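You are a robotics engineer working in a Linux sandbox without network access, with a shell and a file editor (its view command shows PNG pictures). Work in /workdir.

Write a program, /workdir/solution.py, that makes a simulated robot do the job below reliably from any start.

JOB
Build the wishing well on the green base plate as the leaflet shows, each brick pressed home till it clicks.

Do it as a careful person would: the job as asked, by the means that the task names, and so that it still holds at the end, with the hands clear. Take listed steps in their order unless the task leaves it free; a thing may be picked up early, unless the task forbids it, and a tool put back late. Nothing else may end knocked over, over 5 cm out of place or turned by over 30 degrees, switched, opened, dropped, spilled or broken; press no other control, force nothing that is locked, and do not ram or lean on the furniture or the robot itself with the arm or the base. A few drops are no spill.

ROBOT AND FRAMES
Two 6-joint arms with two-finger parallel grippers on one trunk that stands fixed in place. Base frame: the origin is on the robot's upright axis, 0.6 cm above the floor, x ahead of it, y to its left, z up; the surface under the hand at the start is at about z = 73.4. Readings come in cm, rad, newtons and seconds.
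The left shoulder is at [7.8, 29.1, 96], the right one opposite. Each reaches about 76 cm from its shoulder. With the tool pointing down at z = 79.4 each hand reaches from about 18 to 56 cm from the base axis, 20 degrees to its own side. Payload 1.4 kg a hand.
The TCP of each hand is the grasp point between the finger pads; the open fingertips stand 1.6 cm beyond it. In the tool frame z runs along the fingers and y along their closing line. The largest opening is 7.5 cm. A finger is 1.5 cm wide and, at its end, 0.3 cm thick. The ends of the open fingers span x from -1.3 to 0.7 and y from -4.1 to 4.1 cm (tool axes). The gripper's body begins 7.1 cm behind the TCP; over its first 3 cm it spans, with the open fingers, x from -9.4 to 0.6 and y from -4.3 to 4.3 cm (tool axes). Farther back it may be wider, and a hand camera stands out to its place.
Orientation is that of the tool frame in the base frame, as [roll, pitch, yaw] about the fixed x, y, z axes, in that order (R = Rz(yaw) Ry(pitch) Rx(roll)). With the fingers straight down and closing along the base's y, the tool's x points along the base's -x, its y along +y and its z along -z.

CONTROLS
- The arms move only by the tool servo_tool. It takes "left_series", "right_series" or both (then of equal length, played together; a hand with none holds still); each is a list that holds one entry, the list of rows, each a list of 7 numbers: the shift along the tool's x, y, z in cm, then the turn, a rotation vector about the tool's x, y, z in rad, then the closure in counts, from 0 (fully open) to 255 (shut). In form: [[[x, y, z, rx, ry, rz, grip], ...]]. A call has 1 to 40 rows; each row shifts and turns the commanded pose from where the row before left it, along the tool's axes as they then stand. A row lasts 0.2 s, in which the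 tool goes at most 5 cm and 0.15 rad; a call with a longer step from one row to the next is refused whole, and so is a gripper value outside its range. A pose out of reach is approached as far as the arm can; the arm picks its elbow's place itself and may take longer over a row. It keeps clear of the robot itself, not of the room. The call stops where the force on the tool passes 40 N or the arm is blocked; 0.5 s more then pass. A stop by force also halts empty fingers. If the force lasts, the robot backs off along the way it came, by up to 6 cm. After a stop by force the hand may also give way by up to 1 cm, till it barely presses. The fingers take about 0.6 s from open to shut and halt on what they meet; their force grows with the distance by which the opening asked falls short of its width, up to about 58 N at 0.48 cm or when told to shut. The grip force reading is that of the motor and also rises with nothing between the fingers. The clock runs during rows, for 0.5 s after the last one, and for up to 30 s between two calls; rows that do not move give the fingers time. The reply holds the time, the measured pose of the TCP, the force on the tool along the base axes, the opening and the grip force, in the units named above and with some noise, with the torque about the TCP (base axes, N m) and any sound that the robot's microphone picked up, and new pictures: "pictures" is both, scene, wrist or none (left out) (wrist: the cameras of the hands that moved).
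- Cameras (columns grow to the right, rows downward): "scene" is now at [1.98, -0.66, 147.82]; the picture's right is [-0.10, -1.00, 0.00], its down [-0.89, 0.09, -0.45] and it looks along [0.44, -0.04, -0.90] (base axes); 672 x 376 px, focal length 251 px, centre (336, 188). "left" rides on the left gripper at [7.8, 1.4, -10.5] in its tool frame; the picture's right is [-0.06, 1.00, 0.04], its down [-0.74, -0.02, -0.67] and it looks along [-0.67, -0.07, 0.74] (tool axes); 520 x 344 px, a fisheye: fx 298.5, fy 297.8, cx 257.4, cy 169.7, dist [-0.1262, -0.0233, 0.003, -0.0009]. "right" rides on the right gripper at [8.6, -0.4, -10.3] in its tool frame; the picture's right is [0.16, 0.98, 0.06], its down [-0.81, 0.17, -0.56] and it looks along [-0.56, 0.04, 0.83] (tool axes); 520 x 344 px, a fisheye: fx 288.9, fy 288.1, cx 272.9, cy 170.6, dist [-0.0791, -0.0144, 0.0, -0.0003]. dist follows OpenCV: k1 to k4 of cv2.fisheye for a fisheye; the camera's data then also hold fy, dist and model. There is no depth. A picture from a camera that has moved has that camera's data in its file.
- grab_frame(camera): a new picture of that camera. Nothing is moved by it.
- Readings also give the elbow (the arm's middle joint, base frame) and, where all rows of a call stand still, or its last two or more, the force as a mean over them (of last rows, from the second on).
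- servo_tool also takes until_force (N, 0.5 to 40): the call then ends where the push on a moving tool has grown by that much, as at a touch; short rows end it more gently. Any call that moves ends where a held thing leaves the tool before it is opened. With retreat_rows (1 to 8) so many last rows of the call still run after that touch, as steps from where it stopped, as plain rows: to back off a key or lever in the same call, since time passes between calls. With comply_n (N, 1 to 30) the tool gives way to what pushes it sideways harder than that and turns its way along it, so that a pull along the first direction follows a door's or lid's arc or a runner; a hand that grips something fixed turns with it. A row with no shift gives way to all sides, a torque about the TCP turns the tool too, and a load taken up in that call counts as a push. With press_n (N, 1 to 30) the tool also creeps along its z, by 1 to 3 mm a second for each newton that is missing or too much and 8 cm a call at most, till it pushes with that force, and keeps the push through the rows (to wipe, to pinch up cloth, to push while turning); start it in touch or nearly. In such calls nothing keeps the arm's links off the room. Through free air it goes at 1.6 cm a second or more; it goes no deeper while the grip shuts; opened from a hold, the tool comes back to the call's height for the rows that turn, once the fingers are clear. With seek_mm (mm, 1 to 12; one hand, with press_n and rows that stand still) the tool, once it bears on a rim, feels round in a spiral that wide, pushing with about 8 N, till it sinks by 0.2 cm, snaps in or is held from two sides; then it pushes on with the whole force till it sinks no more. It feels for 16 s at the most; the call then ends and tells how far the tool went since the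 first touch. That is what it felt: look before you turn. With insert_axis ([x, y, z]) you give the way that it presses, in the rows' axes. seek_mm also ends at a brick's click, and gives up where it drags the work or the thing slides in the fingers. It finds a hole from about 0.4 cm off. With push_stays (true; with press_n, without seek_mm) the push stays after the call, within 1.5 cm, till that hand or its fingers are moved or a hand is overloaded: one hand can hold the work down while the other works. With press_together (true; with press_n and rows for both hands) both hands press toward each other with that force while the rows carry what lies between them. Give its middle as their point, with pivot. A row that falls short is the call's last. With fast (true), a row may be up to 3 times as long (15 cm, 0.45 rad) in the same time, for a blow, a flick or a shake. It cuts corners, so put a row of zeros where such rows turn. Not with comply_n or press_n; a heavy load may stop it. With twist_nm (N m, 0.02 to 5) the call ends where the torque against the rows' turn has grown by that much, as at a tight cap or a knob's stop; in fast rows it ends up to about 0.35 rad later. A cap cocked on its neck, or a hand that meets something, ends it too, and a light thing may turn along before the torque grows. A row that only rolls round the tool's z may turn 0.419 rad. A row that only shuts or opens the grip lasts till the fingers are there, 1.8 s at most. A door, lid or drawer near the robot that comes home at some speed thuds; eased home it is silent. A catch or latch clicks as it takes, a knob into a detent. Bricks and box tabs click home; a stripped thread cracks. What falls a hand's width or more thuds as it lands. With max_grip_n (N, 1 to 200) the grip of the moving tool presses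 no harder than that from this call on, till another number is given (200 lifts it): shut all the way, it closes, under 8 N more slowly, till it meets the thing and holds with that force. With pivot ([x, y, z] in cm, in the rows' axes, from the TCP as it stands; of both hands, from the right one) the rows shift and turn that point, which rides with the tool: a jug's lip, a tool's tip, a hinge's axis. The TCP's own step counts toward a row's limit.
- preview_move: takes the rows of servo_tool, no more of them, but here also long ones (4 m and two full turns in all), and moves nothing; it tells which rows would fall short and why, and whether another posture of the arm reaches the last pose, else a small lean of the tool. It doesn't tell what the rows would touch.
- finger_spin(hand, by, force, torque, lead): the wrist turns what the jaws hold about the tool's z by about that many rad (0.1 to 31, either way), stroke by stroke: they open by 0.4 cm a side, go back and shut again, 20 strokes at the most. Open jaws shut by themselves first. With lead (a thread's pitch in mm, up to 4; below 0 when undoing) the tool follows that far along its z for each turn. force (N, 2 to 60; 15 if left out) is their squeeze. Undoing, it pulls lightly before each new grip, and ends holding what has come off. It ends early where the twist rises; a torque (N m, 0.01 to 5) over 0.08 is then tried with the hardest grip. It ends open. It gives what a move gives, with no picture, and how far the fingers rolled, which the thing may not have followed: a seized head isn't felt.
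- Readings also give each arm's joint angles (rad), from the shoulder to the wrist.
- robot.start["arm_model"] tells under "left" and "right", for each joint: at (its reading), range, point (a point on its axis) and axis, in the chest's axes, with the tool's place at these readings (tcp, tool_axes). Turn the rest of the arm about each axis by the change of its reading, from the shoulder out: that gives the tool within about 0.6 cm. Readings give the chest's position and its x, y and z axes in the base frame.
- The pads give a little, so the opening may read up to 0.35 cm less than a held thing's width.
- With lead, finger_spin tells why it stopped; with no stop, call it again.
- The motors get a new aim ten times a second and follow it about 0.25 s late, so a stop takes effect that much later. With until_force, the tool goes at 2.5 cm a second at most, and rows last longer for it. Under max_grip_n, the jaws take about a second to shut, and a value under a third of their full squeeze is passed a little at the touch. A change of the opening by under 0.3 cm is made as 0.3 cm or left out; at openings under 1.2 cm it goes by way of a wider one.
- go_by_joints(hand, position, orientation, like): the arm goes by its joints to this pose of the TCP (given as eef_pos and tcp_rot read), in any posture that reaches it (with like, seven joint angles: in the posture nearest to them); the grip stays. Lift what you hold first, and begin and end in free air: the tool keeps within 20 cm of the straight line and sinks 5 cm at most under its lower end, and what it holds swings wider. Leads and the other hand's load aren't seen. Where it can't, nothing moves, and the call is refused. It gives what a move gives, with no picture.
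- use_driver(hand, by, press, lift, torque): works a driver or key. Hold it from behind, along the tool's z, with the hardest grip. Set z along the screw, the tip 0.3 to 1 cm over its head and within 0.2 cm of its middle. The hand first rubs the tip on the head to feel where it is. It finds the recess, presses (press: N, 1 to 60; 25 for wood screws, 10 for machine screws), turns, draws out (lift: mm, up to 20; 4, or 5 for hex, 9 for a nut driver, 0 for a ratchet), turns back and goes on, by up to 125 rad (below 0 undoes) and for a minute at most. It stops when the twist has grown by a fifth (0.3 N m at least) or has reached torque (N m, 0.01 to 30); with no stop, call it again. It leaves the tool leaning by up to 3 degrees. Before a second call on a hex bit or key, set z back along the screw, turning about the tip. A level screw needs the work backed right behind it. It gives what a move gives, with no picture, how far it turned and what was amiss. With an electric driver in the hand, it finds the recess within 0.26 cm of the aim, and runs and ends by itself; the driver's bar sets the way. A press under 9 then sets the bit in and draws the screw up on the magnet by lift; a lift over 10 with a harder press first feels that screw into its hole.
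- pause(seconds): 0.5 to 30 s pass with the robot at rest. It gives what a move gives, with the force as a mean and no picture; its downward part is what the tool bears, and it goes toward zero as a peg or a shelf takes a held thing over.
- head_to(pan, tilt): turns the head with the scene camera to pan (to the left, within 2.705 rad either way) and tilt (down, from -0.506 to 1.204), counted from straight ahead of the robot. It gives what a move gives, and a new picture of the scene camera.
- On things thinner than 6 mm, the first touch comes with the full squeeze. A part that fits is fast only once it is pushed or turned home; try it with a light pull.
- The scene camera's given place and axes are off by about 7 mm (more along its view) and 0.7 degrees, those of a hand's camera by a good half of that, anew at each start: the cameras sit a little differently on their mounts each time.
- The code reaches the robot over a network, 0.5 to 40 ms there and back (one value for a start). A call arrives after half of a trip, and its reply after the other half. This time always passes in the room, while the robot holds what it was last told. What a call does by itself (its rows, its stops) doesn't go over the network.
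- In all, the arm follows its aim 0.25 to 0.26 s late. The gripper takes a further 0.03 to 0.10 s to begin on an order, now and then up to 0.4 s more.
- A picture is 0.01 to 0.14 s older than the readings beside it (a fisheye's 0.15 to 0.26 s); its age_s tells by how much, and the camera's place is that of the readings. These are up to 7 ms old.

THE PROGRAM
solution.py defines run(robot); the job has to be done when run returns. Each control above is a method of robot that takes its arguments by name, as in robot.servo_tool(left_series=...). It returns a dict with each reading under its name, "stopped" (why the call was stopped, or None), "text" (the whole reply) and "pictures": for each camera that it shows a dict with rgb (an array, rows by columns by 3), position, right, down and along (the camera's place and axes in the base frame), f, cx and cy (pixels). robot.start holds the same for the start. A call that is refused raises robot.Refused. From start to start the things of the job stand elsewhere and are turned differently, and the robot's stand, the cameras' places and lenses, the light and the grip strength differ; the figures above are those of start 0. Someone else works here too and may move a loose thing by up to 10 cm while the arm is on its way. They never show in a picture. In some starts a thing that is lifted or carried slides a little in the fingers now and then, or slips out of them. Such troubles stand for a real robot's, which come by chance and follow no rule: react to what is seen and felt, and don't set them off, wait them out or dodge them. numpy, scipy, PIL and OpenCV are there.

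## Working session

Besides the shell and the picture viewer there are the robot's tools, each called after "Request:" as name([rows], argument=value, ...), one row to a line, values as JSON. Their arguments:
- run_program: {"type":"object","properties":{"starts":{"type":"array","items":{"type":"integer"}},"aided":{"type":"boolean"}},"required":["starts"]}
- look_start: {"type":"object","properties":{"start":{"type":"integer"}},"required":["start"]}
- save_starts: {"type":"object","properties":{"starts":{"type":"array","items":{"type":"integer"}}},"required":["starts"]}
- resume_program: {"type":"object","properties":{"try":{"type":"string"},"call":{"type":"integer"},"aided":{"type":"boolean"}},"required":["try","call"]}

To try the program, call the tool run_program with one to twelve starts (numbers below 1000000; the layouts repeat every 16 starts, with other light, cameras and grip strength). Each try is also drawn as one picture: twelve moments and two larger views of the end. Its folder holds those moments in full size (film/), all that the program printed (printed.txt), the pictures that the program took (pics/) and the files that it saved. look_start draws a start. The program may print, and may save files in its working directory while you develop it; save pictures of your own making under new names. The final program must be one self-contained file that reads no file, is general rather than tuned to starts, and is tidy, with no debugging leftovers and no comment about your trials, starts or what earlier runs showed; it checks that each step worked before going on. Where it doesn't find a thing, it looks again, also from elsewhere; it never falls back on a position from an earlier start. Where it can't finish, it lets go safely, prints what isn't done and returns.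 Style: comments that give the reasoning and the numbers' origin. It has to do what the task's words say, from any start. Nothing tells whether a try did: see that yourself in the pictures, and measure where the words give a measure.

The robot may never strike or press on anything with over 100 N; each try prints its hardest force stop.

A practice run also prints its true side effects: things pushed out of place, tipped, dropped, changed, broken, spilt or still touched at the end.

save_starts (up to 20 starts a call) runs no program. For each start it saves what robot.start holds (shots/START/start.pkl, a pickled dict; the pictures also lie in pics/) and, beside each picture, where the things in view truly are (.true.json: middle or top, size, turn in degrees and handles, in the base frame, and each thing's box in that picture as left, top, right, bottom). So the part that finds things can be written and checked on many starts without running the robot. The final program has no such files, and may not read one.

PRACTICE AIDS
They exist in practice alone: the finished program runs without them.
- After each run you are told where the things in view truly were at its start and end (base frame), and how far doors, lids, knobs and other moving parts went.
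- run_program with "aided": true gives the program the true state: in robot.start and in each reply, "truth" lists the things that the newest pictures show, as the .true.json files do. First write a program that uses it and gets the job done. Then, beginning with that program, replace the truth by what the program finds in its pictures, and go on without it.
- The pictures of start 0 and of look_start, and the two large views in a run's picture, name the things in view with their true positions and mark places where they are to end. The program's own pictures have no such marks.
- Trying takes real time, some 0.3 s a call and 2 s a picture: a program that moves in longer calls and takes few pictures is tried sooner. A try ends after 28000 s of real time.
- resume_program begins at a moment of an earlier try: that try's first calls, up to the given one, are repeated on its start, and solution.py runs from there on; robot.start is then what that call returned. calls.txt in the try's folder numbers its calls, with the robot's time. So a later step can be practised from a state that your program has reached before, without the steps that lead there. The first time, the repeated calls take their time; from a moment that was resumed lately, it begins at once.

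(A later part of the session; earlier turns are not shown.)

Request:
run_program(starts=[0,11,6,12,1,8,5,14], aided=true)

```text
start 0: the program ran to its end; ended at 1524 s after 1223 calls; force stops 1, the hardest at 40 N; side effects: none; picture: runs/021_start0/film.png
truly, at the start (base frame, cm): green base plate middle [39.9, -12.0, 74.4], turned 104.0 degrees; blue two-by-two building tile middle [46.9, -25.9, 74.2], turned 93.0 degrees; grey two-by-six brick middle [39.0, -46.3, 75.1], turned 16.0 degrees; grey two-by-six brick middle [39.0, 10.8, 75.1], turned -143.0 degrees; grey two-by-two brick middle [52.5, -23.0, 75.1], turned 155.0 degrees; grey two-by-two brick middle [42.6, 7.0, 75.1], turned 121.0 degrees; white round brick middle [49.4, -3.3, 75.1], turned -71.0 degrees; white round brick middle [23.6, 13.5, 74.6], turned 141.0 degrees; pink round brick middle [53.5, -30.9, 75.1], turned 161.0 degrees; pink round brick middle [31.0, 20.2, 75.1], turned 69.0 degrees; brown two-by-six building plate middle [34.7, -25.7, 74.4], turned 142.0 degrees; purple two-by-two brick middle [49.1, 11.2, 75.1], turned -43.0 degrees; purple two-by-two sloped brick middle [35.6, 0.2, 75.1], turned 19.0 degrees; purple two-by-two sloped brick middle [50.8, 17.6, 75.1], turned -24.0 degrees; purple two-by-two sloped brick middle [24.1, 26.2, 74.6], turned 130.0 degrees; purple two-by-two sloped brick middle [43.8, 31.9, 74.6], turned -135.0 degrees
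truly, at the end (base frame, cm): green base plate middle [38.3, -12.7, 74.4], turned 101.0 degrees; blue two-by-two building tile middle [38.3, -12.7, 74.9], turned 101.0 degrees; grey two-by-six brick middle [35.1, -13.3, 75.7], turned 101.0 degrees; grey two-by-six brick middle [41.4, -12.0, 75.7], turned -79.0 degrees; grey two-by-two brick middle [37.6, -9.5, 75.7], turned 101.0 degrees; white round brick middle [37.6, -9.5, 77.6], turned 102.0 degrees; pink round brick middle [37.6, -9.6, 79.6], turned -168.0 degrees; brown two-by-six building plate middle [38.3, -12.7, 80.8], turned -79.0 degrees; purple two-by-two sloped brick middle [38.9, -15.8, 82.1], turned -79.0 degrees; purple two-by-two sloped brick middle [38.6, -14.3, 84.0], turned -79.0 degrees; purple two-by-two sloped brick middle [37.9, -11.1, 84.0], turned 101.0 degrees; purple two-by-two sloped brick middle [37.6, -9.6, 82.1], turned 101.0 degrees; yellow round brick middle [38.2, -12.7, 86.0], turned -169.0 degrees
Stopped, since the yellow round brick does not click. Not built in: yellow round brick (step 10)

start 11: the program ran to its end; ended at 690 s after 320 calls; force stops 0; side effects: none; picture: runs/021_start11/film.png
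truly, at the start (base frame, cm): green base plate middle [42.2, 2.6, 74.1], turned 17.0 degrees; blue two-by-two building tile middle [50.0, -7.1, 73.9], turned 139.0 degrees; grey two-by-six brick middle [50.7, -26.6, 74.8], turned 173.0 degrees; grey two-by-six brick middle [39.1, 36.0, 74.8], turned -178.0 degrees; grey two-by-two brick middle [56.5, 5.5, 74.8], turned 10.0 degrees; grey two-by-two brick middle [53.6, 30.4, 74.8], turned 113.0 degrees; white round brick middle [23.7, 43.8, 74.3], turned -104.0 degrees; white round brick middle [40.9, 28.4, 74.8], turned 44.0 degrees; pink round brick middle [34.2, 25.7, 74.8], turned -111.0 degrees; pink round brick middle [38.3, -31.0, 74.8], turned 147.0 degrees; brown two-by-six building plate middle [40.3, -13.2, 74.1], turned -145.0 degrees; purple two-by-two brick middle [42.6, 46.5, 74.3], turned 156.0 degrees; purple two-by-two sloped brick middle [29.4, -16.5, 74.3], turned -85.0 degrees; purple two-by-two sloped brick middle [27.7, 20.4, 74.3], turned -86.0 degrees; purple two-by-two sloped brick middle [51.2, -13.1, 74.8], turned -36.0 degrees; purple two-by-two sloped brick middle [25.9, 35.8, 74.3], turned 163.0 degrees
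truly, at the end (base frame, cm): green base plate middle [41.8, 2.5, 74.1], turned 18.0 degrees; blue two-by-two building tile middle [41.8, 2.5, 74.6], turned 108.0 degrees; grey two-by-six brick middle [42.7, -0.5, 75.4], turned -162.0 degrees; grey two-by-six brick middle [40.5, 6.3, 75.8], turned -169.0 degrees; grey two-by-two brick middle [56.5, 5.5, 74.8], turned 10.0 degrees; grey two-by-two brick middle [53.6, 30.4, 74.8], turned 113.0 degrees; white round brick middle [23.7, 43.8, 74.3], turned -104.0 degrees; white round brick middle [40.9, 28.4, 74.8], turned 44.0 degrees; pink round brick middle [34.3, 25.7, 74.8], turned -111.0 degrees; pink round brick middle [38.3, -31.0, 74.8], turned 147.0 degrees; brown two-by-six building plate middle [40.3, -13.2, 74.1], turned -145.0 degrees; purple two-by-two brick middle [42.6, 46.5, 74.3], turned 156.0 degrees; purple two-by-two sloped brick middle [29.4, -16.5, 74.3], turned -85.0 degrees; purple two-by-two sloped brick middle [27.7, 20.4, 74.3], turned -86.0 degrees; purple two-by-two sloped brick middle [51.2, -13.1, 74.8], turned -36.0 degrees; purple two-by-two sloped brick middle [25.9, 35.8, 74.3], turned 163.0 degrees
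Stopped, since the grey 2x6 brick is not where it was. Not built in: grey 2x6 brick (step 3), grey 2x2 brick (step 4), grey 2x2 brick (step 4), white round brick (step 5), white round brick (step 5), pink round brick (step 6), pink round brick (step 6), brown 2x6 plate (step 7), purple 2x2 brick (step 8), purple slope (step 8), purple slope (step 8), purple slope (step 9), purple slope (step 9), yellow round brick (step 10)

start 6: the program ran to its end; ended at 705 s after 430 calls; force stops 0; side effects: none; picture: runs/021_start6/film.png
truly, at the start (base frame, cm): green base plate middle [44.6, -6.3, 75.0], turned 110.0 degrees; blue two-by-two building tile middle [57.2, -10.5, 74.8], turned 21.0 degrees; grey two-by-six brick middle [56.7, -33.0, 75.7], turned -130.0 degrees; grey two-by-six brick middle [40.9, 20.1, 75.7], turned 20.0 degrees; grey two-by-two brick middle [59.9, -22.7, 75.7], turned -137.0 degrees; grey two-by-two brick middle [48.1, -35.8, 75.7], turned -26.0 degrees; white round brick middle [27.7, 21.2, 75.2], turned 102.0 degrees; white round brick middle [28.8, 15.1, 75.2], turned -105.0 degrees; pink round brick middle [54.2, 20.6, 75.7], turned -154.0 degrees; pink round brick middle [38.3, 9.3, 75.7], turned 120.0 degrees; brown two-by-six building plate middle [41.0, -26.4, 75.0], turned -81.0 degrees; purple two-by-two brick middle [39.9, 27.7, 75.7], turned -87.0 degrees; purple two-by-two sloped brick middle [56.0, 11.8, 75.7], turned -157.0 degrees; purple two-by-two sloped brick middle [49.7, -18.8, 75.7], turned 13.0 degrees; purple two-by-two sloped brick middle [57.6, 5.7, 75.7], turned -27.0 degrees; purple two-by-two sloped brick middle [30.9, 37.2, 75.2], turned 39.0 degrees
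truly, at the end (base frame, cm): green base plate middle [44.7, -7.6, 75.0], turned 110.0 degrees; blue two-by-two building tile middle [44.7, -7.6, 75.5], turned 20.0 degrees; grey two-by-six brick middle [47.7, -6.5, 76.3], turned -70.0 degrees; grey two-by-six brick middle [41.6, -8.7, 76.3], turned -70.0 degrees; grey two-by-two brick middle [43.6, -4.6, 76.3], turned -160.0 degrees; white round brick middle [27.7, 21.2, 75.2], turned 102.0 degrees; white round brick middle [45.7, -10.6, 78.3], turned -160.0 degrees; pink round brick middle [54.2, 20.6, 75.7], turned -154.0 degrees; pink round brick middle [38.3, 9.3, 75.7], turned 120.0 degrees; brown two-by-six building plate middle [41.0, -26.4, 75.0], turned -81.0 degrees; purple two-by-two brick middle [39.9, 27.7, 75.7], turned -87.0 degrees; purple two-by-two sloped brick middle [56.0, 11.8, 75.7], turned -157.0 degrees; purple two-by-two sloped brick middle [49.7, -18.8, 75.7], turned 13.0 degrees; purple two-by-two sloped brick middle [57.6, 5.7, 75.7], turned -27.0 degrees; purple two-by-two sloped brick middle [30.9, 37.2, 75.2], turned 39.0 degrees; yellow round brick middle [45.2, 35.3, 75.2], turned -64.0 degrees
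Stopped, since the white round brick is not where it was. Not built in: white round brick (step 5), pink round brick (step 6), pink round brick (step 6), brown 2x6 plate (step 7), purple 2x2 brick (step 8), purple slope (step 8), purple slope (step 8), purple slope (step 9), purple slope (step 9), yellow round brick (step 10)

start 12: the program ran to its end; ended at 1209 s after 914 calls; force stops 0; side effects: none; picture: runs/021_start12/film.png
truly, at the start (base frame, cm): green base plate middle [37.8, -7.3, 74.8], turned 25.0 degrees; blue two-by-two building tile middle [49.1, -18.5, 74.6], turned -161.0 degrees; grey two-by-six brick middle [27.7, -34.8, 75.4], turned 82.0 degrees; grey two-by-six brick middle [47.7, 19.6, 75.4], turned 108.0 degrees; grey two-by-two brick middle [52.5, 20.4, 75.4], turned -145.0 degrees; grey two-by-two brick middle [42.6, 11.3, 75.4], turned -48.0 degrees; white round brick middle [25.6, 23.1, 74.9], turned 50.0 degrees; white round brick middle [25.3, 15.0, 74.9], turned -24.0 degrees; pink round brick middle [49.7, -2.2, 75.4], turned -87.0 degrees; pink round brick middle [38.5, -23.3, 75.4], turned 177.0 degrees; brown two-by-six building plate middle [29.6, -23.1, 74.8], turned -103.0 degrees; purple two-by-two brick middle [27.7, 34.4, 74.9], turned 59.0 degrees; purple two-by-two sloped brick middle [37.7, 16.2, 75.4], turned -57.0 degrees; purple two-by-two sloped brick middle [34.7, 8.9, 75.4], turned -151.0 degrees; purple two-by-two sloped brick middle [39.9, -29.1, 75.4], turned -76.0 degrees; purple two-by-two sloped brick middle [33.4, -36.7, 75.4], turned 147.0 degrees
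truly, at the end (base frame, cm): green base plate middle [37.7, -8.7, 74.8], turned 18.0 degrees; blue two-by-two building tile middle [37.7, -8.7, 75.2], turned -162.0 degrees; grey two-by-six brick middle [34.7, -9.7, 76.1], turned -72.0 degrees; grey two-by-six brick middle [40.8, -7.7, 76.1], turned 108.0 degrees; grey two-by-two brick middle [38.7, -11.7, 76.1], turned -72.0 degrees; grey two-by-two brick middle [36.8, -5.7, 76.1], turned 18.0 degrees; white round brick middle [36.7, -5.7, 78.0], turned 18.0 degrees; white round brick middle [38.7, -11.7, 78.0], turned -72.0 degrees; pink round brick middle [36.7, -5.7, 79.9], turned -72.0 degrees; brown two-by-six building plate middle [37.7, -8.7, 81.2], turned -72.0 degrees; purple two-by-two brick middle [37.7, -8.7, 82.5], turned -72.0 degrees; purple two-by-two sloped brick middle [38.2, -10.2, 84.4], turned -72.0 degrees; purple two-by-two sloped brick middle [36.7, -5.7, 82.5], turned 108.0 degrees; purple two-by-two sloped brick middle [37.2, -7.2, 84.4], turned 108.0 degrees; purple two-by-two sloped brick middle [38.7, -11.7, 82.5], turned -72.0 degrees; yellow round brick middle [37.7, -8.7, 86.3], turned 19.0 degrees
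The wishing well is built.

start 1: the program ran to its end; ended at 828 s after 535 calls; force stops 1, the hardest at 40 N; side effects: none; picture: runs/021_start1/film.png
truly, at the start (base frame, cm): green base plate middle [49.9, -16.6, 75.6], turned 161.0 degrees; blue two-by-two building tile middle [52.4, -28.1, 75.3], turned -99.0 degrees; grey two-by-six brick middle [41.8, -46.5, 76.2], turned -71.0 degrees; grey two-by-six brick middle [58.8, 14.8, 76.2], turned -34.0 degrees; grey two-by-two brick middle [50.3, -4.2, 76.2], turned 159.0 degrees; grey two-by-two brick middle [48.2, -47.4, 76.2], turned -70.0 degrees; white round brick middle [48.9, 11.0, 76.2], turned 11.0 degrees; white round brick middle [42.0, 12.2, 76.2], turned -61.0 degrees; pink round brick middle [59.4, -0.2, 76.2], turned 122.0 degrees; pink round brick middle [58.8, -25.2, 76.2], turned 133.0 degrees; brown two-by-six building plate middle [39.6, -30.9, 75.6], turned -74.0 degrees; purple two-by-two brick middle [51.3, 18.9, 76.2], turned -53.0 degrees; purple two-by-two sloped brick middle [30.0, -29.0, 75.7], turned -54.0 degrees; purple two-by-two sloped brick middle [33.1, -4.8, 75.7], turned -151.0 degrees; purple two-by-two sloped brick middle [51.4, 26.9, 75.7], turned 68.0 degrees; purple two-by-two sloped brick middle [34.3, 25.9, 75.7], turned -153.0 degrees
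truly, at the end (base frame, cm): green base plate middle [49.1, -18.1, 75.6], turned 160.0 degrees; blue two-by-two building tile middle [49.1, -18.1, 76.0], turned -110.0 degrees; grey two-by-six brick middle [48.0, -21.2, 76.8], turned -20.0 degrees; grey two-by-six brick middle [50.2, -15.1, 76.9], turned -20.0 degrees; grey two-by-two brick middle [46.1, -17.1, 76.8], turned 160.0 degrees; grey two-by-two brick middle [52.1, -19.2, 76.8], turned 71.0 degrees; white round brick middle [52.1, -19.2, 78.8], turned -19.0 degrees; white round brick middle [46.8, -14.8, 79.2], turned -18.0 degrees; pink round brick middle [59.4, -0.2, 76.2], turned 122.0 degrees; pink round brick middle [58.8, -25.2, 76.2], turned 133.0 degrees; brown two-by-six building plate middle [39.6, -30.9, 75.6], turned -74.0 degrees; purple two-by-two brick middle [51.3, 19.0, 76.2], turned -53.0 degrees; purple two-by-two sloped brick middle [30.0, -29.0, 75.7], turned -54.0 degrees; purple two-by-two sloped brick middle [33.1, -4.8, 75.7], turned -151.0 degrees; purple two-by-two sloped brick middle [51.4, 26.9, 75.7], turned 68.0 degrees; purple two-by-two sloped brick middle [34.3, 25.9, 75.7], turned -153.0 degrees
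Stopped, since the white round brick is not where it was. Not built in: white round brick (step 5), white round brick (step 5), pink round brick (step 6), pink round brick (step 6), brown 2x6 plate (step 7), purple 2x2 brick (step 8), purple slope (step 8), purple slope (step 8), purple slope (step 9), purple slope (step 9), yellow round brick (step 10)

start 8: the program ran to its end; ended at 1337 s after 1047 calls; force stops 0; side effects: none; picture: runs/021_start8/film.png
truly, at the start (base frame, cm): green base plate middle [38.7, 4.9, 75.7], turned 83.0 degrees; blue two-by-two building tile middle [48.3, -12.7, 75.5], turned -159.0 degrees; grey two-by-six brick middle [38.9, -29.7, 76.4], turned -20.0 degrees; grey two-by-six brick middle [47.2, 28.8, 76.4], turned 178.0 degrees; grey two-by-two brick middle [37.8, 23.5, 76.4], turned -67.0 degrees; grey two-by-two brick middle [42.8, 18.2, 76.4], turned 44.0 degrees; white round brick middle [32.0, 31.4, 76.4], turned 15.0 degrees; white round brick middle [39.8, 35.7, 76.4], turned -30.0 degrees; pink round brick middle [44.2, -23.8, 76.4], turned 162.0 degrees; pink round brick middle [50.1, 11.2, 76.4], turned 108.0 degrees; brown two-by-six building plate middle [36.2, -8.6, 75.7], turned -163.0 degrees; purple two-by-two brick middle [24.2, 36.0, 75.9], turned 138.0 degrees; purple two-by-two sloped brick middle [26.3, -19.8, 75.9], turned -16.0 degrees; purple two-by-two sloped brick middle [27.1, 0.3, 75.9], turned 156.0 degrees; purple two-by-two sloped brick middle [23.4, 28.6, 75.9], turned -32.0 degrees; purple two-by-two sloped brick middle [51.8, -2.7, 76.4], turned 168.0 degrees
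truly, at the end (base frame, cm): green base plate middle [37.3, 3.6, 75.7], turned 84.0 degrees; blue two-by-two building tile middle [37.3, 3.6, 76.2], turned -96.0 degrees; grey two-by-six brick middle [37.0, 0.4, 77.0], turned -6.0 degrees; grey two-by-six brick middle [37.6, 6.7, 77.0], turned 174.0 degrees; grey two-by-two brick middle [40.5, 3.2, 77.0], turned 174.0 degrees; grey two-by-two brick middle [34.1, 3.9, 77.0], turned -6.0 degrees; white round brick middle [34.1, 3.9, 78.9], turned -96.0 degrees; white round brick middle [40.5, 3.2, 78.9], turned -96.0 degrees; pink round brick middle [40.5, 3.2, 80.8], turned 174.0 degrees; pink round brick middle [34.1, 3.9, 80.8], turned 84.0 degrees; brown two-by-six building plate middle [37.3, 3.6, 82.1], turned 174.0 degrees; purple two-by-two brick middle [37.3, 3.6, 83.4], turned 84.0 degrees; purple two-by-two sloped brick middle [40.5, 3.2, 83.4], turned -6.0 degrees; purple two-by-two sloped brick middle [38.9, 3.4, 85.3], turned -6.0 degrees; purple two-by-two sloped brick middle [35.7, 3.7, 85.3], turned 174.0 degrees; purple two-by-two sloped brick middle [34.1, 3.9, 83.4], turned 174.0 degrees
The wishing well is built.

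start 5: the program ran to its end; ended at 1665 s after 1235 calls; force stops 0; side effects: none; picture: runs/021_start5/film.png
truly, at the start (base frame, cm): green base plate middle [48.7, -16.4, 74.3], turned 100.0 degrees; blue two-by-two building tile middle [47.0, -27.5, 74.1], turned -110.0 degrees; grey two-by-six brick middle [40.6, -45.2, 75.0], turned 98.0 degrees; grey two-by-six brick middle [61.9, 6.9, 75.0], turned 94.0 degrees; grey two-by-two brick middle [58.4, -4.1, 75.0], turned 158.0 degrees; grey two-by-two brick middle [48.8, -50.8, 75.0], turned 180.0 degrees; white round brick middle [39.5, 28.7, 74.5], turned 25.0 degrees; white round brick middle [60.1, -22.2, 75.0], turned 170.0 degrees; pink round brick middle [49.6, -40.1, 75.0], turned 38.0 degrees; pink round brick middle [58.6, 19.6, 75.0], turned -156.0 degrees; brown two-by-six building plate middle [41.0, -32.9, 74.3], turned -90.0 degrees; purple two-by-two brick middle [35.2, 13.3, 74.5], turned -73.0 degrees; purple two-by-two sloped brick middle [51.3, -0.3, 75.0], turned 25.0 degrees; purple two-by-two sloped brick middle [33.2, 3.2, 74.5], turned -165.0 degrees; purple two-by-two sloped brick middle [48.5, 17.6, 75.0], turned 76.0 degrees; purple two-by-two sloped brick middle [46.4, 10.9, 75.0], turned 12.0 degrees
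truly, at the end (base frame, cm): green base plate middle [48.7, -15.9, 74.3], turned 96.0 degrees; grey two-by-six brick middle [49.1, -19.1, 75.6], turned -174.0 degrees; grey two-by-six brick middle [48.4, -12.7, 75.6], turned 6.0 degrees; grey two-by-two brick middle [45.5, -16.2, 75.6], turned 6.0 degrees; purple two-by-two sloped brick middle [45.5, -16.3, 82.0], turned -174.0 degrees; purple two-by-two sloped brick middle [47.1, -16.1, 83.9], turned -174.0 degrees; yellow round brick middle [48.7, -16.0, 85.9], turned -174.0 degrees
Stopped, since the yellow round brick does not click. Not built in: yellow round brick (step 10)

start 14: the program ran to its end; ended at 1527 s after 1093 calls; force stops 0; side effects: none; picture: runs/021_start14/film.png
truly, at the start (base frame, cm): green base plate middle [51.7, -16.7, 74.3], turned 81.0 degrees; blue two-by-two building tile middle [66.0, -34.1, 74.1], turned 0.0 degrees; grey two-by-six brick middle [61.0, -47.4, 74.9], turned 92.0 degrees; grey two-by-six brick middle [50.9, 9.7, 74.9], turned -143.0 degrees; grey two-by-two brick middle [63.1, 1.3, 74.9], turned -152.0 degrees; grey two-by-two brick middle [49.7, -5.6, 74.9], turned 151.0 degrees; white round brick middle [39.5, 12.0, 74.4], turned 106.0 degrees; white round brick middle [61.6, 25.4, 74.4], turned 100.0 degrees; pink round brick middle [67.8, -7.6, 74.9], turned -141.0 degrees; pink round brick middle [68.5, 8.0, 74.9], turned -178.0 degrees; brown two-by-six building plate middle [47.9, -30.9, 74.3], turned -101.0 degrees; purple two-by-two brick middle [48.9, 14.5, 74.9], turned 108.0 degrees; purple two-by-two sloped brick middle [39.1, -40.1, 74.4], turned 115.0 degrees; purple two-by-two sloped brick middle [51.6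, -50.9, 74.9], turned -165.0 degrees; purple two-by-two sloped brick middle [64.1, -25.5, 74.9], turned -145.0 degrees; purple two-by-two sloped brick middle [50.7, 24.3, 74.4], turned 127.0 degrees
truly, at the end (base frame, cm): green base plate middle [52.3, -16.8, 74.3], turned 84.0 degrees; grey two-by-six brick middle [52.7, -13.6, 75.6], turned 174.0 degrees; grey two-by-six brick middle [52.0, -20.0, 75.6], turned 174.0 degrees; grey two-by-two brick middle [49.1, -16.4, 75.5], turned 174.0 degrees; white round brick middle [49.1, -16.4, 77.5], turned 84.0 degrees; pink round brick middle [49.1, -16.5, 79.4], turned -96.0 degrees; brown two-by-six building plate middle [52.3, -16.8, 80.7], turned 174.0 degrees; purple two-by-two sloped brick middle [49.1, -16.5, 81.9], turned 174.0 degrees; purple two-by-two sloped brick middle [50.7, -16.6, 83.9], turned 174.0 degrees; purple two-by-two sloped brick middle [53.9, -17.0, 83.9], turned -6.0 degrees; yellow round brick middle [65.8, 16.9, 74.9], turned -62.0 degrees
Stopped, since the yellow round brick is not where it was. Not built in: yellow round brick (step 10)
```

```bash
cd /workdir; ls; wc -l src/*.py; cat show.sh; cat mk.sh; ls runs | tail -12
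```

```text
mk.sh
mkres.py
pics
runs
shots
show.sh
solution.py
src
start0
tmp
    79 src/dev.py
    70 src/lib0.py
    40 src/lib1.py
    91 src/lib2.py
    90 src/p1_geometry.py
   166 src/p2_shapes.py
   342 src/p3_vision.py
    58 src/p4_kinematics.py
    88 src/p5_survey.py
   170 src/p6_arm.py
   138 src/p7_find.py
    64 src/p8_plan.py
   188 src/p9_site.py
   194 src/pa_choose.py
   441 src/pb_build.py
    64 src/rec.py
  2283 total
#!/bin/bash
# show.sh run from to
grep -v "mount\|^ \[\|heard" /workdir/runs/$1/exp.txt | awk -v a=$2 -v b=$3 '$1>=a && $1<=b' | sed 's/ hand \[.*\] m/ m/; s/  */ /g; s/\[ /[/' | cut -c1-${4:-130}
cd /workdir; cat src/p[1-9a-z]_*.py src/rec.py > solution.py; python -c "
import ast;ast.parse(open('solution.py').read())"; python -m pyflakes solution.py 2>/dev/null | head
020_start0
020_start11
020_start12
020_start6
021_start0
021_start1
021_start11
021_start12
021_start14
021_start5
021_start6
021_start8
```

```bash
cd /workdir; cat src/pb_build.py
```

```text
# --------------------------------------------------------------------------------------
# Building
# --------------------------------------------------------------------------------------

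BEARING_DOWN = 3.0  # N; enough to find the studs, and little enough to slide on them
# Pressing forces (N). The arm bends under load and cocks a brick that it holds, so the hardest
# presses are left to the fingertips, under which the brick is free to lie flat. Calls stop at 40.
PRESSES_HELD, PRESSES_FREE = (9, 16, 23), (13, 25, 37)


def levelled(T):
    return pose(rot_z(yaw_of(T)), T[:3, 3])


def clicked(arm):
    """A brick clicks as it goes home, and pops if it comes loose again."""
    return arm.sounds.count("click") > arm.sounds.count("pop")


class Builder:
    def __init__(self, robot):
        self.robot, self.site = robot, Site(robot)
        self.planner = Planner(self.site)
        self.to_do = list(LEAFLET)
        self.pending = None  # the move whose brick has touched its studs, but is not yet home

    # ---- Finding and taking a brick ----

    def find(self, kind):
        """The loose bricks of a kind. If none is known, it looks again, and from elsewhere."""
        site = self.site

        def known():
            return [brick for brick in site.stock if brick.kind is kind]

        hx, hy = site.tray.half
        for distance, count in ((28, 5), (22, 7)):
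            places = sorted(product((-hx - 4, -4, hx - 6), np.linspace(-hy - 4, hy + 6, count)),
                            key=lambda p: norm(apply(site.tray.frame, [*p, 0]) - self.last_seen))
            site.sweep(places, distance, known)
        if not known():
            raise Trouble(f"no {kind.name} is to be seen")
        return known()

    def look_at(self, arm, brick, T):
        """Hovers over the pose T and looks whether the brick is still there, and what is by it."""
        self.last_seen = brick.middle
        self.site.travel(arm, raised(T, 5.5))
        found = self.site.scan(arm.look(), brick.middle)
        log("  hover", [(b.kind.name, round(b.match, 2), (b.middle - brick.middle).round(1)) for b in found])
        same = [b for b in found if b.kind is brick.kind and norm(b.middle - brick.middle) < 3]
        if not same:
            if brick in self.site.stock:
                self.site.stock.remove(brick)
            raise Trouble(f"the {brick.kind.name} is not where it was")
        return same[0]

    def refine(self, arm, brick, height_spread):
        """Measures a loose brick's pose again from close by."""
        view = arm.look()
        T = inv(view.camera) @ match_near(view, brick.kind, brick.pose, 1.2)[1]
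        T, _ = view.fit(alone(brick.kind), T, near_to(T, [1, 1, height_spread, 0.01, 0.01, 0.1]),
                        view.hand)
        match = view.search(brick.kind, T, 0)[0]
        log("  refine", fmt(offset(brick.pose, view.camera @ T)), "%.2f" % match)
        if match < 0.75 * GOOD_MATCH * view.shows(brick.kind, T):
            raise Trouble(f"the {brick.kind.name} has moved")
        brick.pose = view.camera @ T

    def pick(self, move, seats):
        """Takes the brick up. Returns the move as it is after a close look at the brick."""
        arm, site = move.grasp.arm, self.site
        arm.gap = 6.0
        brick = self.look_at(arm, move.brick, approach(move.brick, move.grasp))
        move = self.planner.choose([brick], seats, arm)
        if move.brick is None:
            raise Trouble(f"the {brick.kind.name} needs another plan")
        grasp, kind, obstacles = move.grasp, brick.kind, site.obstacles(brick)
        log("  grasp", arm.name, grasp.tilt, grasp.skew, "cost %.1f" % move.cost, "seat" if move.spot is None else move.spot[:3, 3])
        self.planner.failures.append(approach(brick, grasp))
        # The room beside the brick is shared evenly between it and its neighbours.
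        room = obstacles.gap(approach(brick, grasp), hand_balls(arm, 2 * PITCH))
        arm.gap = 2 * PITCH + np.clip(room, 0.7, 1.8) + abs(grasp.skew) / 30
        hold = tip_corners(brick.pose @ grasp.T)[:, 2].min() - brick.bottom
        site.travel(arm, raised(approach(brick, grasp), brick.top - brick.bottom - hold + 1))
        self.refine(arm, brick, 0.3)

        # Pictures leave the height a few millimetres open, so the fingertips feel for the ground.
        on_ground = raised(approach(brick, grasp), -hold)
        arm.settle(raised(on_ground, brick.top - brick.bottom + 0.3))
        if not arm.sink(raised(on_ground, -1.6)):
            raise Trouble("the fingers found no ground")
        above = tip_corners(arm.pose)[:, 2].min() - brick.bottom
        log("  ground %.2f room %.2f F %.1f" % (above, room, arm.support))
        if above > 0.65:
            raise Trouble("the fingers came down on something")
        brick.pose = raised(brick.pose, above)
        self.refine(arm, brick, 0.02)
        brick.pose = raised(brick.pose, 0.07)  # what the arm bends under that touch
        for _ in range(3):
            arm.settle(approach(brick, grasp))
            miss = (arm.pose - approach(brick, grasp))[:3, 3]
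            if norm(miss[:2]) < 0.2 and abs(miss[2]) < 0.07:
                break
        # Closing centres the brick between the fingers and squares it to them.
        slack = offset(arm.pose, approach(brick, grasp)) * [1, 0, 1, 0, 1, 0]
        arm.grip(0)
        log("  shut", fmt(slack), arm.opening)
        if not 2.8 < arm.opening < 3.3 + abs(grasp.skew) / 15:
            raise Trouble(f"the fingers did not get hold of the {kind.name}")
        site.stock.remove(brick)
        arm.load = Brick(kind, nudge(slack) @ inv(grasp.T))
        arm.move(raised(arm.pose, 3))
        self.see_load(arm, arm.look())
        self.planner.failures.pop()
        return move

    def see_load(self, arm, view, others=()):
        """Measures how the brick sits in the fingers; it may have slid or tipped."""
        kind, before = arm.load.kind, arm.load.pose
        if arm.opening < 2.7:
            raise Trouble(f"the {kind.name} has slipped from the fingers")
        pads, to_camera = shift(0, 0, TIP_Z - 0.5), inv(arm.mount)
        tries = []
        for angle in np.array([0, -7, 7, -15, 15, -25, 25]) * DEG:
            match, T = view.search(kind, to_camera @ pads @ pose(rot_y(angle)) @ inv(pads) @ before, 0.9)
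            tries.append((match - 0.3 * abs(angle), T))
        match, T = best(tries)
        slid = norm(offset(to_camera @ before, T)) > 0.18
        if not slid or match < view.search(kind, to_camera @ before, 0)[0] + 0.03:
            slid, T = False, to_camera @ before

        def prior(T):
            step = offset(pads, arm.mount @ T @ inv(before) @ pads)
            return step / [0.3, 0.1, 0.4 if slid else 0.12, 0.02, 0.15 if slid else 0.015, 0.05]

        T, _ = view.fit(alone(kind), T, prior, view.hand + list(others))
        arm.load.pose = arm.mount @ T
        self.note = "%s m%.2f%s" % (fmt(offset(pads, arm.load.pose @ inv(before) @ pads)), view.search(kind, T, 0)[0], " SLID" * slid)
        if not others: log("  load", self.note)

    def let_go(self, arm):
        """Opens and lifts the hand. Fingers that jam between studs come free as they shut and
        open again a little higher."""
        arm.load, gap = None, min(max(LOOSE, arm.opening + 1), WIDEST)
        for _ in range(4):
            arm.grip(gap)
            if arm.opening > 3.6:
                arm.move(raised(arm.pose, 4.5), pace=1.5)
                return
            log("   JAMMED", arm.opening)
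            arm.settle(raised(arm.pose, 0.4), free=False)
            arm.grip(0)
        raise Trouble("the fingers do not open")

    def set_down(self, arm, spot):
        """Sets the brick down loose, at about that pose."""
        load, self.last_seen = arm.load, spot[:3, 3]
        T = spot @ inv(load.pose)
        self.site.travel(arm, raised(T, 2))
        arm.sink(raised(T, -2))
        arm.push(-0.5 * UP, tool_tip(arm.pose))
        self.site.stock.append(Brick(load.kind, levelled(arm.pose @ load.pose)))
        log("  set down", fmt(offset(spot, arm.pose @ load.pose)))
        self.let_go(arm)

    def rake(self, brick):
        """Draws a brick along the ground, with the shut fingertips on its top."""
        arm, T, way = self.planner.rake(brick)
        arm.gap = 6.0
        seen = self.look_at(arm, brick, raised(T, -1))
        T = shift(*seen.middle - brick.middle) @ T
        arm.gap = 0
        arm.move(raised(T, 1.5))
        arm.sink(raised(T, -1.6))
        start = arm.pose
        for share in np.linspace(0, 1, int(norm(way) / 2) + 1):
            arm.push(-2.5 * UP, tool_tip(arm.pose), arm.angles(shift(*way * share) @ start))
        seen.pose = shift(*(arm.pose - start)[:2, 3], 0) @ seen.pose
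        log("  raked", way, (start - T)[:3, 3], (arm.pose - start)[:3, 3])
        arm.move(raised(arm.pose, 3))

    # ---- Seating it ----

    def neighbours(self, seat):
        """(direction, height) of the bricks that a seat touches at its sides."""
        beside = []
        for other, T, _ in self.site.well:
            if abs((T - seat)[2, 3]) < 0.1 and norm((T - seat)[:2, 3]) < 2.9 * PITCH:
                corners = apply(inv(seat) @ T, other.corners)[:, :2]
                beside.append((np.sign(corners).mean(0), other.height))
        return beside

    def measure(self, arm, seat):
        """The step from the seat to the held brick, both seen in one picture, and the line of
        sight to it, scaled to a height of 1."""
        site, view = self.site, arm.look()
        site.plate = site.see_well(view, moved(inv(arm.mount) @ arm.load.pose, alone(arm.load.kind)))
        self.see_load(arm, view, moved(inv(view.camera) @ site.plate, site.well))
        miss = offset(site.plate @ seat, arm.pose @ arm.load.pose)
        sight = miss[:3] - (inv(site.plate @ seat) @ view.camera)[:3, 3]
        log("   miss", fmt(miss), "hand", self.note)
        return miss, sight / sight[2]

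    def at_rest(self, seat, place, sight, lowest):
        """Where a brick most likely is that something bears over its seat.

        A picture tells a direction to half a millimetre and a distance three times worse. So
        the brick is put where on the line of sight it can rest: caught by the studs (down to
        the lowest height), on top of them, on a neighbour, or stuck between two."""
        beside, options = self.neighbours(seat), [(6, place)]
        for level in [*np.arange(STUD_H, lowest - 0.02, -0.03), *(height for _, height in beside)]:
            spot = place + sight * (level - place[2])
            faults = [max(spot[:2] @ way, 0) for way, height in beside if height > level]
            faults.append(min((max(-spot[:2] @ way, 0) for way, height in beside if height == level),
                              default=norm(spot[:2]) if level < STUD_H else 0.08))
            options.append((((level - place[2]) / 0.15) ** 2 + (norm(faults) / 0.05) ** 2, spot))
        return cheapest(options)[1]

    def slide(self, arm, seat, miss):
        """Slides the brick toward its seat, and a little past it, while it bears on the studs.

        Friction makes the joints miss by a millimetre, and the studs allow half of that. But
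        once they have caught the brick, the loose base plate just goes along with it."""
        goal, start = self.site.plate @ seat, arm.pose
        way = -goal[:3, :2] @ miss[:2] / (norm(miss[:2]) + 1e-6)
        q = arm.angles(goal @ shift(0, 0, miss[2]) @ inv(goal @ nudge(miss)) @ start)
        for sideways in (0.4, 0.8, 1.2, 1.7, 2.3):
            arm.push(sideways * way - BEARING_DOWN * UP, (start @ arm.load.pose)[:3, 3], q, pace=0.3)
            gone = ((arm.pose - start) @ arm.load.pose)[:3, 3]
            if gone @ way > norm(miss[:2]) + 0.12 or gone[2] < -0.25:
                break
        log("   slide", sideways, (goal[:3, :3].T @ gone * 10).round(1))

    def press(self, arm, point, forces):
        """Presses down harder and harder till it clicks, and eases off again."""
        start, heard = arm.pose, len(arm.sounds)
        for force in forces:
            arm.push(-force * UP, point, pace=1.2, still=1)
            if clicked(arm):
                break
        log("   press", force, arm.sounds[heard:], ((arm.pose - start)[:3, 3] * 10).round(1))
        arm.push(-0.3 * force * UP, point, pace=2.5)
        arm.push(-UP, point, pace=1.5)

    def tool_over(self, arm, seat, height):
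        """The tool's pose with its brick over the seat, a little away from the neighbours."""
        away = -0.22 * sum((way for way, _ in self.neighbours(seat)), np.zeros(2))
        return self.site.plate @ seat @ shift(*away, height) @ inv(arm.load.pose)

    def bring_over(self, arm, seat):
        """Carries the brick to just over its seat, correcting by what the pictures show."""
        shoulder = max((height for _, height in self.neighbours(seat)), default=0)
        for _ in range(3):
            self.site.travel(arm, self.tool_over(arm, seat, shoulder + 2.2))
            if norm(self.measure(arm, seat)[0][:2]) < 1.5:
                break
        for _ in range(5):
            arm.settle(self.tool_over(arm, seat, shoulder + 0.85))
            self.measure(arm, seat)
            left = offset(self.tool_over(arm, seat, 0) @ arm.load.pose, arm.pose @ arm.load.pose)
            if norm(left[:2]) < 0.35 and norm(left[3:]) < 2.5 * DEG:
                return
        raise Trouble(f"the {arm.load.kind.name} does not come to rest over its seat")

    def feel_for_studs(self, arm, seat):
        """Lowers the held brick, slides it till its studs catch it, presses it and lets go."""
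        kind, slid, height = arm.load.kind, False, np.inf
        for _ in range(8):
            if height > STUD_H + 0.01:
                arm.sink(self.tool_over(arm, seat, 0))
            point = (arm.pose @ arm.load.pose)[:3, 3]
            arm.push(-BEARING_DOWN * UP, point)
            miss, sight = self.measure(arm, seat)
            miss[:3] = self.at_rest(seat, miss[:3], sight, 0.26 if slid else 0.35)
            log("    rests", (miss[:3] * 10).round(1))
            height, twist = miss[2], abs(miss[5]) * kind.half[0]
            if clicked(arm) or (height < STUD_H - 0.01 and norm(miss[:2]) < 0.15 and twist < 0.1):
                if kind is not TILE:  # it is so low that the fingers would jam between the studs
                    self.press(arm, point, PRESSES_HELD)
                break
            if norm(miss[:2]) > 0.6 or norm(miss[3:5]) > 6 * DEG:
                arm.move(raised(arm.pose, 1), self.tool_over(arm, seat, height + 0.8))
                self.measure(arm, seat)
                height = np.inf
            else:
                self.slide(arm, seat, miss)
                slid = True
        self.let_go(arm)

    def see_seat(self, arm, kind, seat):
        """The step from a seat to the brick that stands on it. None if there is none."""
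        site, view = self.site, arm.look()
        site.plate = site.see_well(view, moved(inv(view.camera) @ site.plate @ seat, alone(kind)))
        plate = inv(view.camera) @ site.plate
        others = view.hand + moved(plate, site.well)
        match, T = view.search(kind, plate @ seat @ shift(0, 0, 0.15), 0.6)
        T, _ = view.fit(alone(kind), T, near_to(plate @ seat, [0.2, 0.2, 0.3, 0.05, 0.05, 0.05]), others)
        miss = offset(plate @ seat, T)
        sight = miss[:3] - inv(plate @ seat)[:3, 3]
        raw = miss[2]
        miss[:3] = self.at_rest(seat, miss[:3], sight / sight[2], 0)
        log("   check", fmt(miss), "rawz %.1f" % (raw * 10), "m%.2f" % match, arm.sounds)
        return miss if match > 0.25 and norm(miss[:2]) < 0.6 else None

    def press_on_top(self, arm, point):
        """Presses on a point with the lower corner of the shut fingertips."""
        corners = tip_corners(arm.pose)
        share = np.clip(0.5 + (corners[0, 2] - corners[1, 2]) / 0.25, 0.1, 0.9)
        T = shift(*point - (1 - share) * corners[0] - share * corners[1]) @ arm.pose
        if arm.gap:
            arm.grip(0)
        arm.move(raised(T, 1.2))
        arm.sink(raised(T, -1.2))
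        self.press(arm, apply(arm.pose @ inv(T), point), PRESSES_FREE)
        arm.move(raised(arm.pose, 2.5))

    def make_sure(self):
        """The pending brick has to look home, and to have clicked more often than popped.

        Till then it is pressed from above where it stands highest. A long one takes more force
        than the arm may give, so it goes down end by end. One that will not sink is seated anew."""
        site, (_, brick, grasp, seat, _) = self.site, self.pending
        arm, kind = grasp.arm, brick.kind
        rounds = 6 if kind.half[0] > 2 else 4
        for count in range(rounds + 1):
            above = raised(site.plate @ seat @ grasp.T, 4.5)
            if norm((arm.pose - above)[:3, 3]) > 2.5:
                site.travel(arm, above)
            miss = self.see_seat(arm, kind, seat)
            if miss is None:
                self.pending = None
                raise Trouble(f"the {kind.name} is not on its seat")
            if clicked(arm) and norm(miss[:2]) < 0.2 and miss[2] < 0.2:
                site.well.append((kind, seat, len(site.well)))
                self.to_do = [entry for entry in self.to_do if norm((entry[2] - seat)[:3, 3]) > 0.1]
                self.pending = None
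                return
            if norm(miss[:2]) > 0.15 or miss[2] > (0.5 if count < rounds / 2 else 0.25):
                break
            if count == rounds:
                raise Trouble(f"the {kind.name} does not click")
            spot = np.clip(np.array([-miss[4], miss[3]]) / (3 * DEG), -0.55, 0.55)
            if kind.half[0] > 2:
                spot[0] = 3.0 * (-1) ** count
            elif kind is SLOPE:
                spot[0] = -0.45
            self.press_on_top(arm, apply(site.plate @ seat, [*spot, miss[2] + kind.top]))
        log("  REGRASP")
        T, arm.gap = levelled(site.plate @ seat @ nudge(miss)) @ grasp.T, LOOSE
        arm.move(raised(T, kind.top + 0.5))
        arm.sink(T)
        arm.grip(0)
        arm.load = Brick(kind, inv(grasp.T))
        self.feel_for_studs(arm, seat)

    # ---- The whole job ----

    def advance(self):
        """Makes one move toward the next brick of the leaflet."""
        if self.pending:
            self.make_sure()
            return
        step, kind, _ = self.to_do[0]
        seats = [seat for s, k, seat in self.to_do if (s, k) == (step, kind)]
        bricks = self.find(kind)
        move = self.planner.choose(bricks, seats)
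        log("STEP", step, kind.name, "t=%.0f" % self.robot.last["time_s"], "cost %.1f" % move.cost, move.brick and move.brick.middle)
        if move.brick is None:
            self.rake(min(bricks, key=lambda brick: brick.middle[0]))
            return
        arm = move.grasp.arm
        move = self.pick(move, seats)
        if move.seat is None:
            self.set_down(arm, move.spot)
            return
        self.bring_over(arm, move.seat)
        arm.sounds.clear()
        self.pending = move
        self.feel_for_studs(arm, move.seat)

    def recover(self):
        """Empties the hands, gently, and lifts them clear. A brick that has touched its studs is
        left there, since it may hold fast and would take the loose base plate along."""
        site = self.site
        for arm in site.working:
            arm.regain_aim()
            if arm.load and arm.opening < 1.5:
                arm.load, self.last_seen = None, tool_tip(arm.pose)
                arm.move(raised(arm.pose, 3))
            if arm.load and not self.pending:
                arm.move(raised(arm.pose, 3))
                ways = self.planner.set_downs(arm.load.kind, arm, inv(arm.load.pose), site.obstacles())
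                self.set_down(arm, cheapest(ways)[1])
            elif arm.load:
                self.let_go(arm)
            elif site.tray and tool_tip(arm.pose)[2] < site.plate[2, 3] + 16:
                arm.move(raised(arm.pose, 4))

    def persist(self, action, done, tries):
        """Repeats an action till its purpose is served, putting things right after a mishap."""
        reason = "it took too many moves"
        for _ in range(tries):
            try:
                action()
                if done():
                    return
            except (Trouble, self.robot.Refused) as trouble:
                reason = str(trouble)
                log("TROUBLE", reason)
                with suppress(Trouble, self.robot.Refused):
                    self.recover()
        raise Trouble(reason)

    def take_stock(self):
        site = self.site
        hx, side = site.tray.half[0], site.working[0].side
        self.planner.face_plate()
        self.last_seen = site.plate[:3, 3]
        site.sweep([(x, y * side) for y in (28, 0, -28) for x in (1 - hx, hx - 9)[::1 if y else -1]],
                   29, lambda: False)
        log("stock", sorted(b.kind.name for b in site.stock))

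    def build(self):
        try:
            self.persist(self.site.get_bearings, lambda: True, 4)
            self.persist(self.take_stock, lambda: True, 3)
            while self.to_do:
                left = len(self.to_do)
                self.persist(self.advance, lambda: len(self.to_do) < left, 7)
            print("The wishing well is built.")
        except Trouble as trouble:
            print(f"Stopped, since {trouble}. Not built in:",
                  ", ".join(f"{kind.name} (step {step})" for step, kind, _ in self.to_do))
        for arm in self.site.working[:]:
            with suppress(Trouble):
                self.persist(lambda: self.site.park(arm), lambda: True, 3)


def run(robot):
    Builder(robot).build()
```

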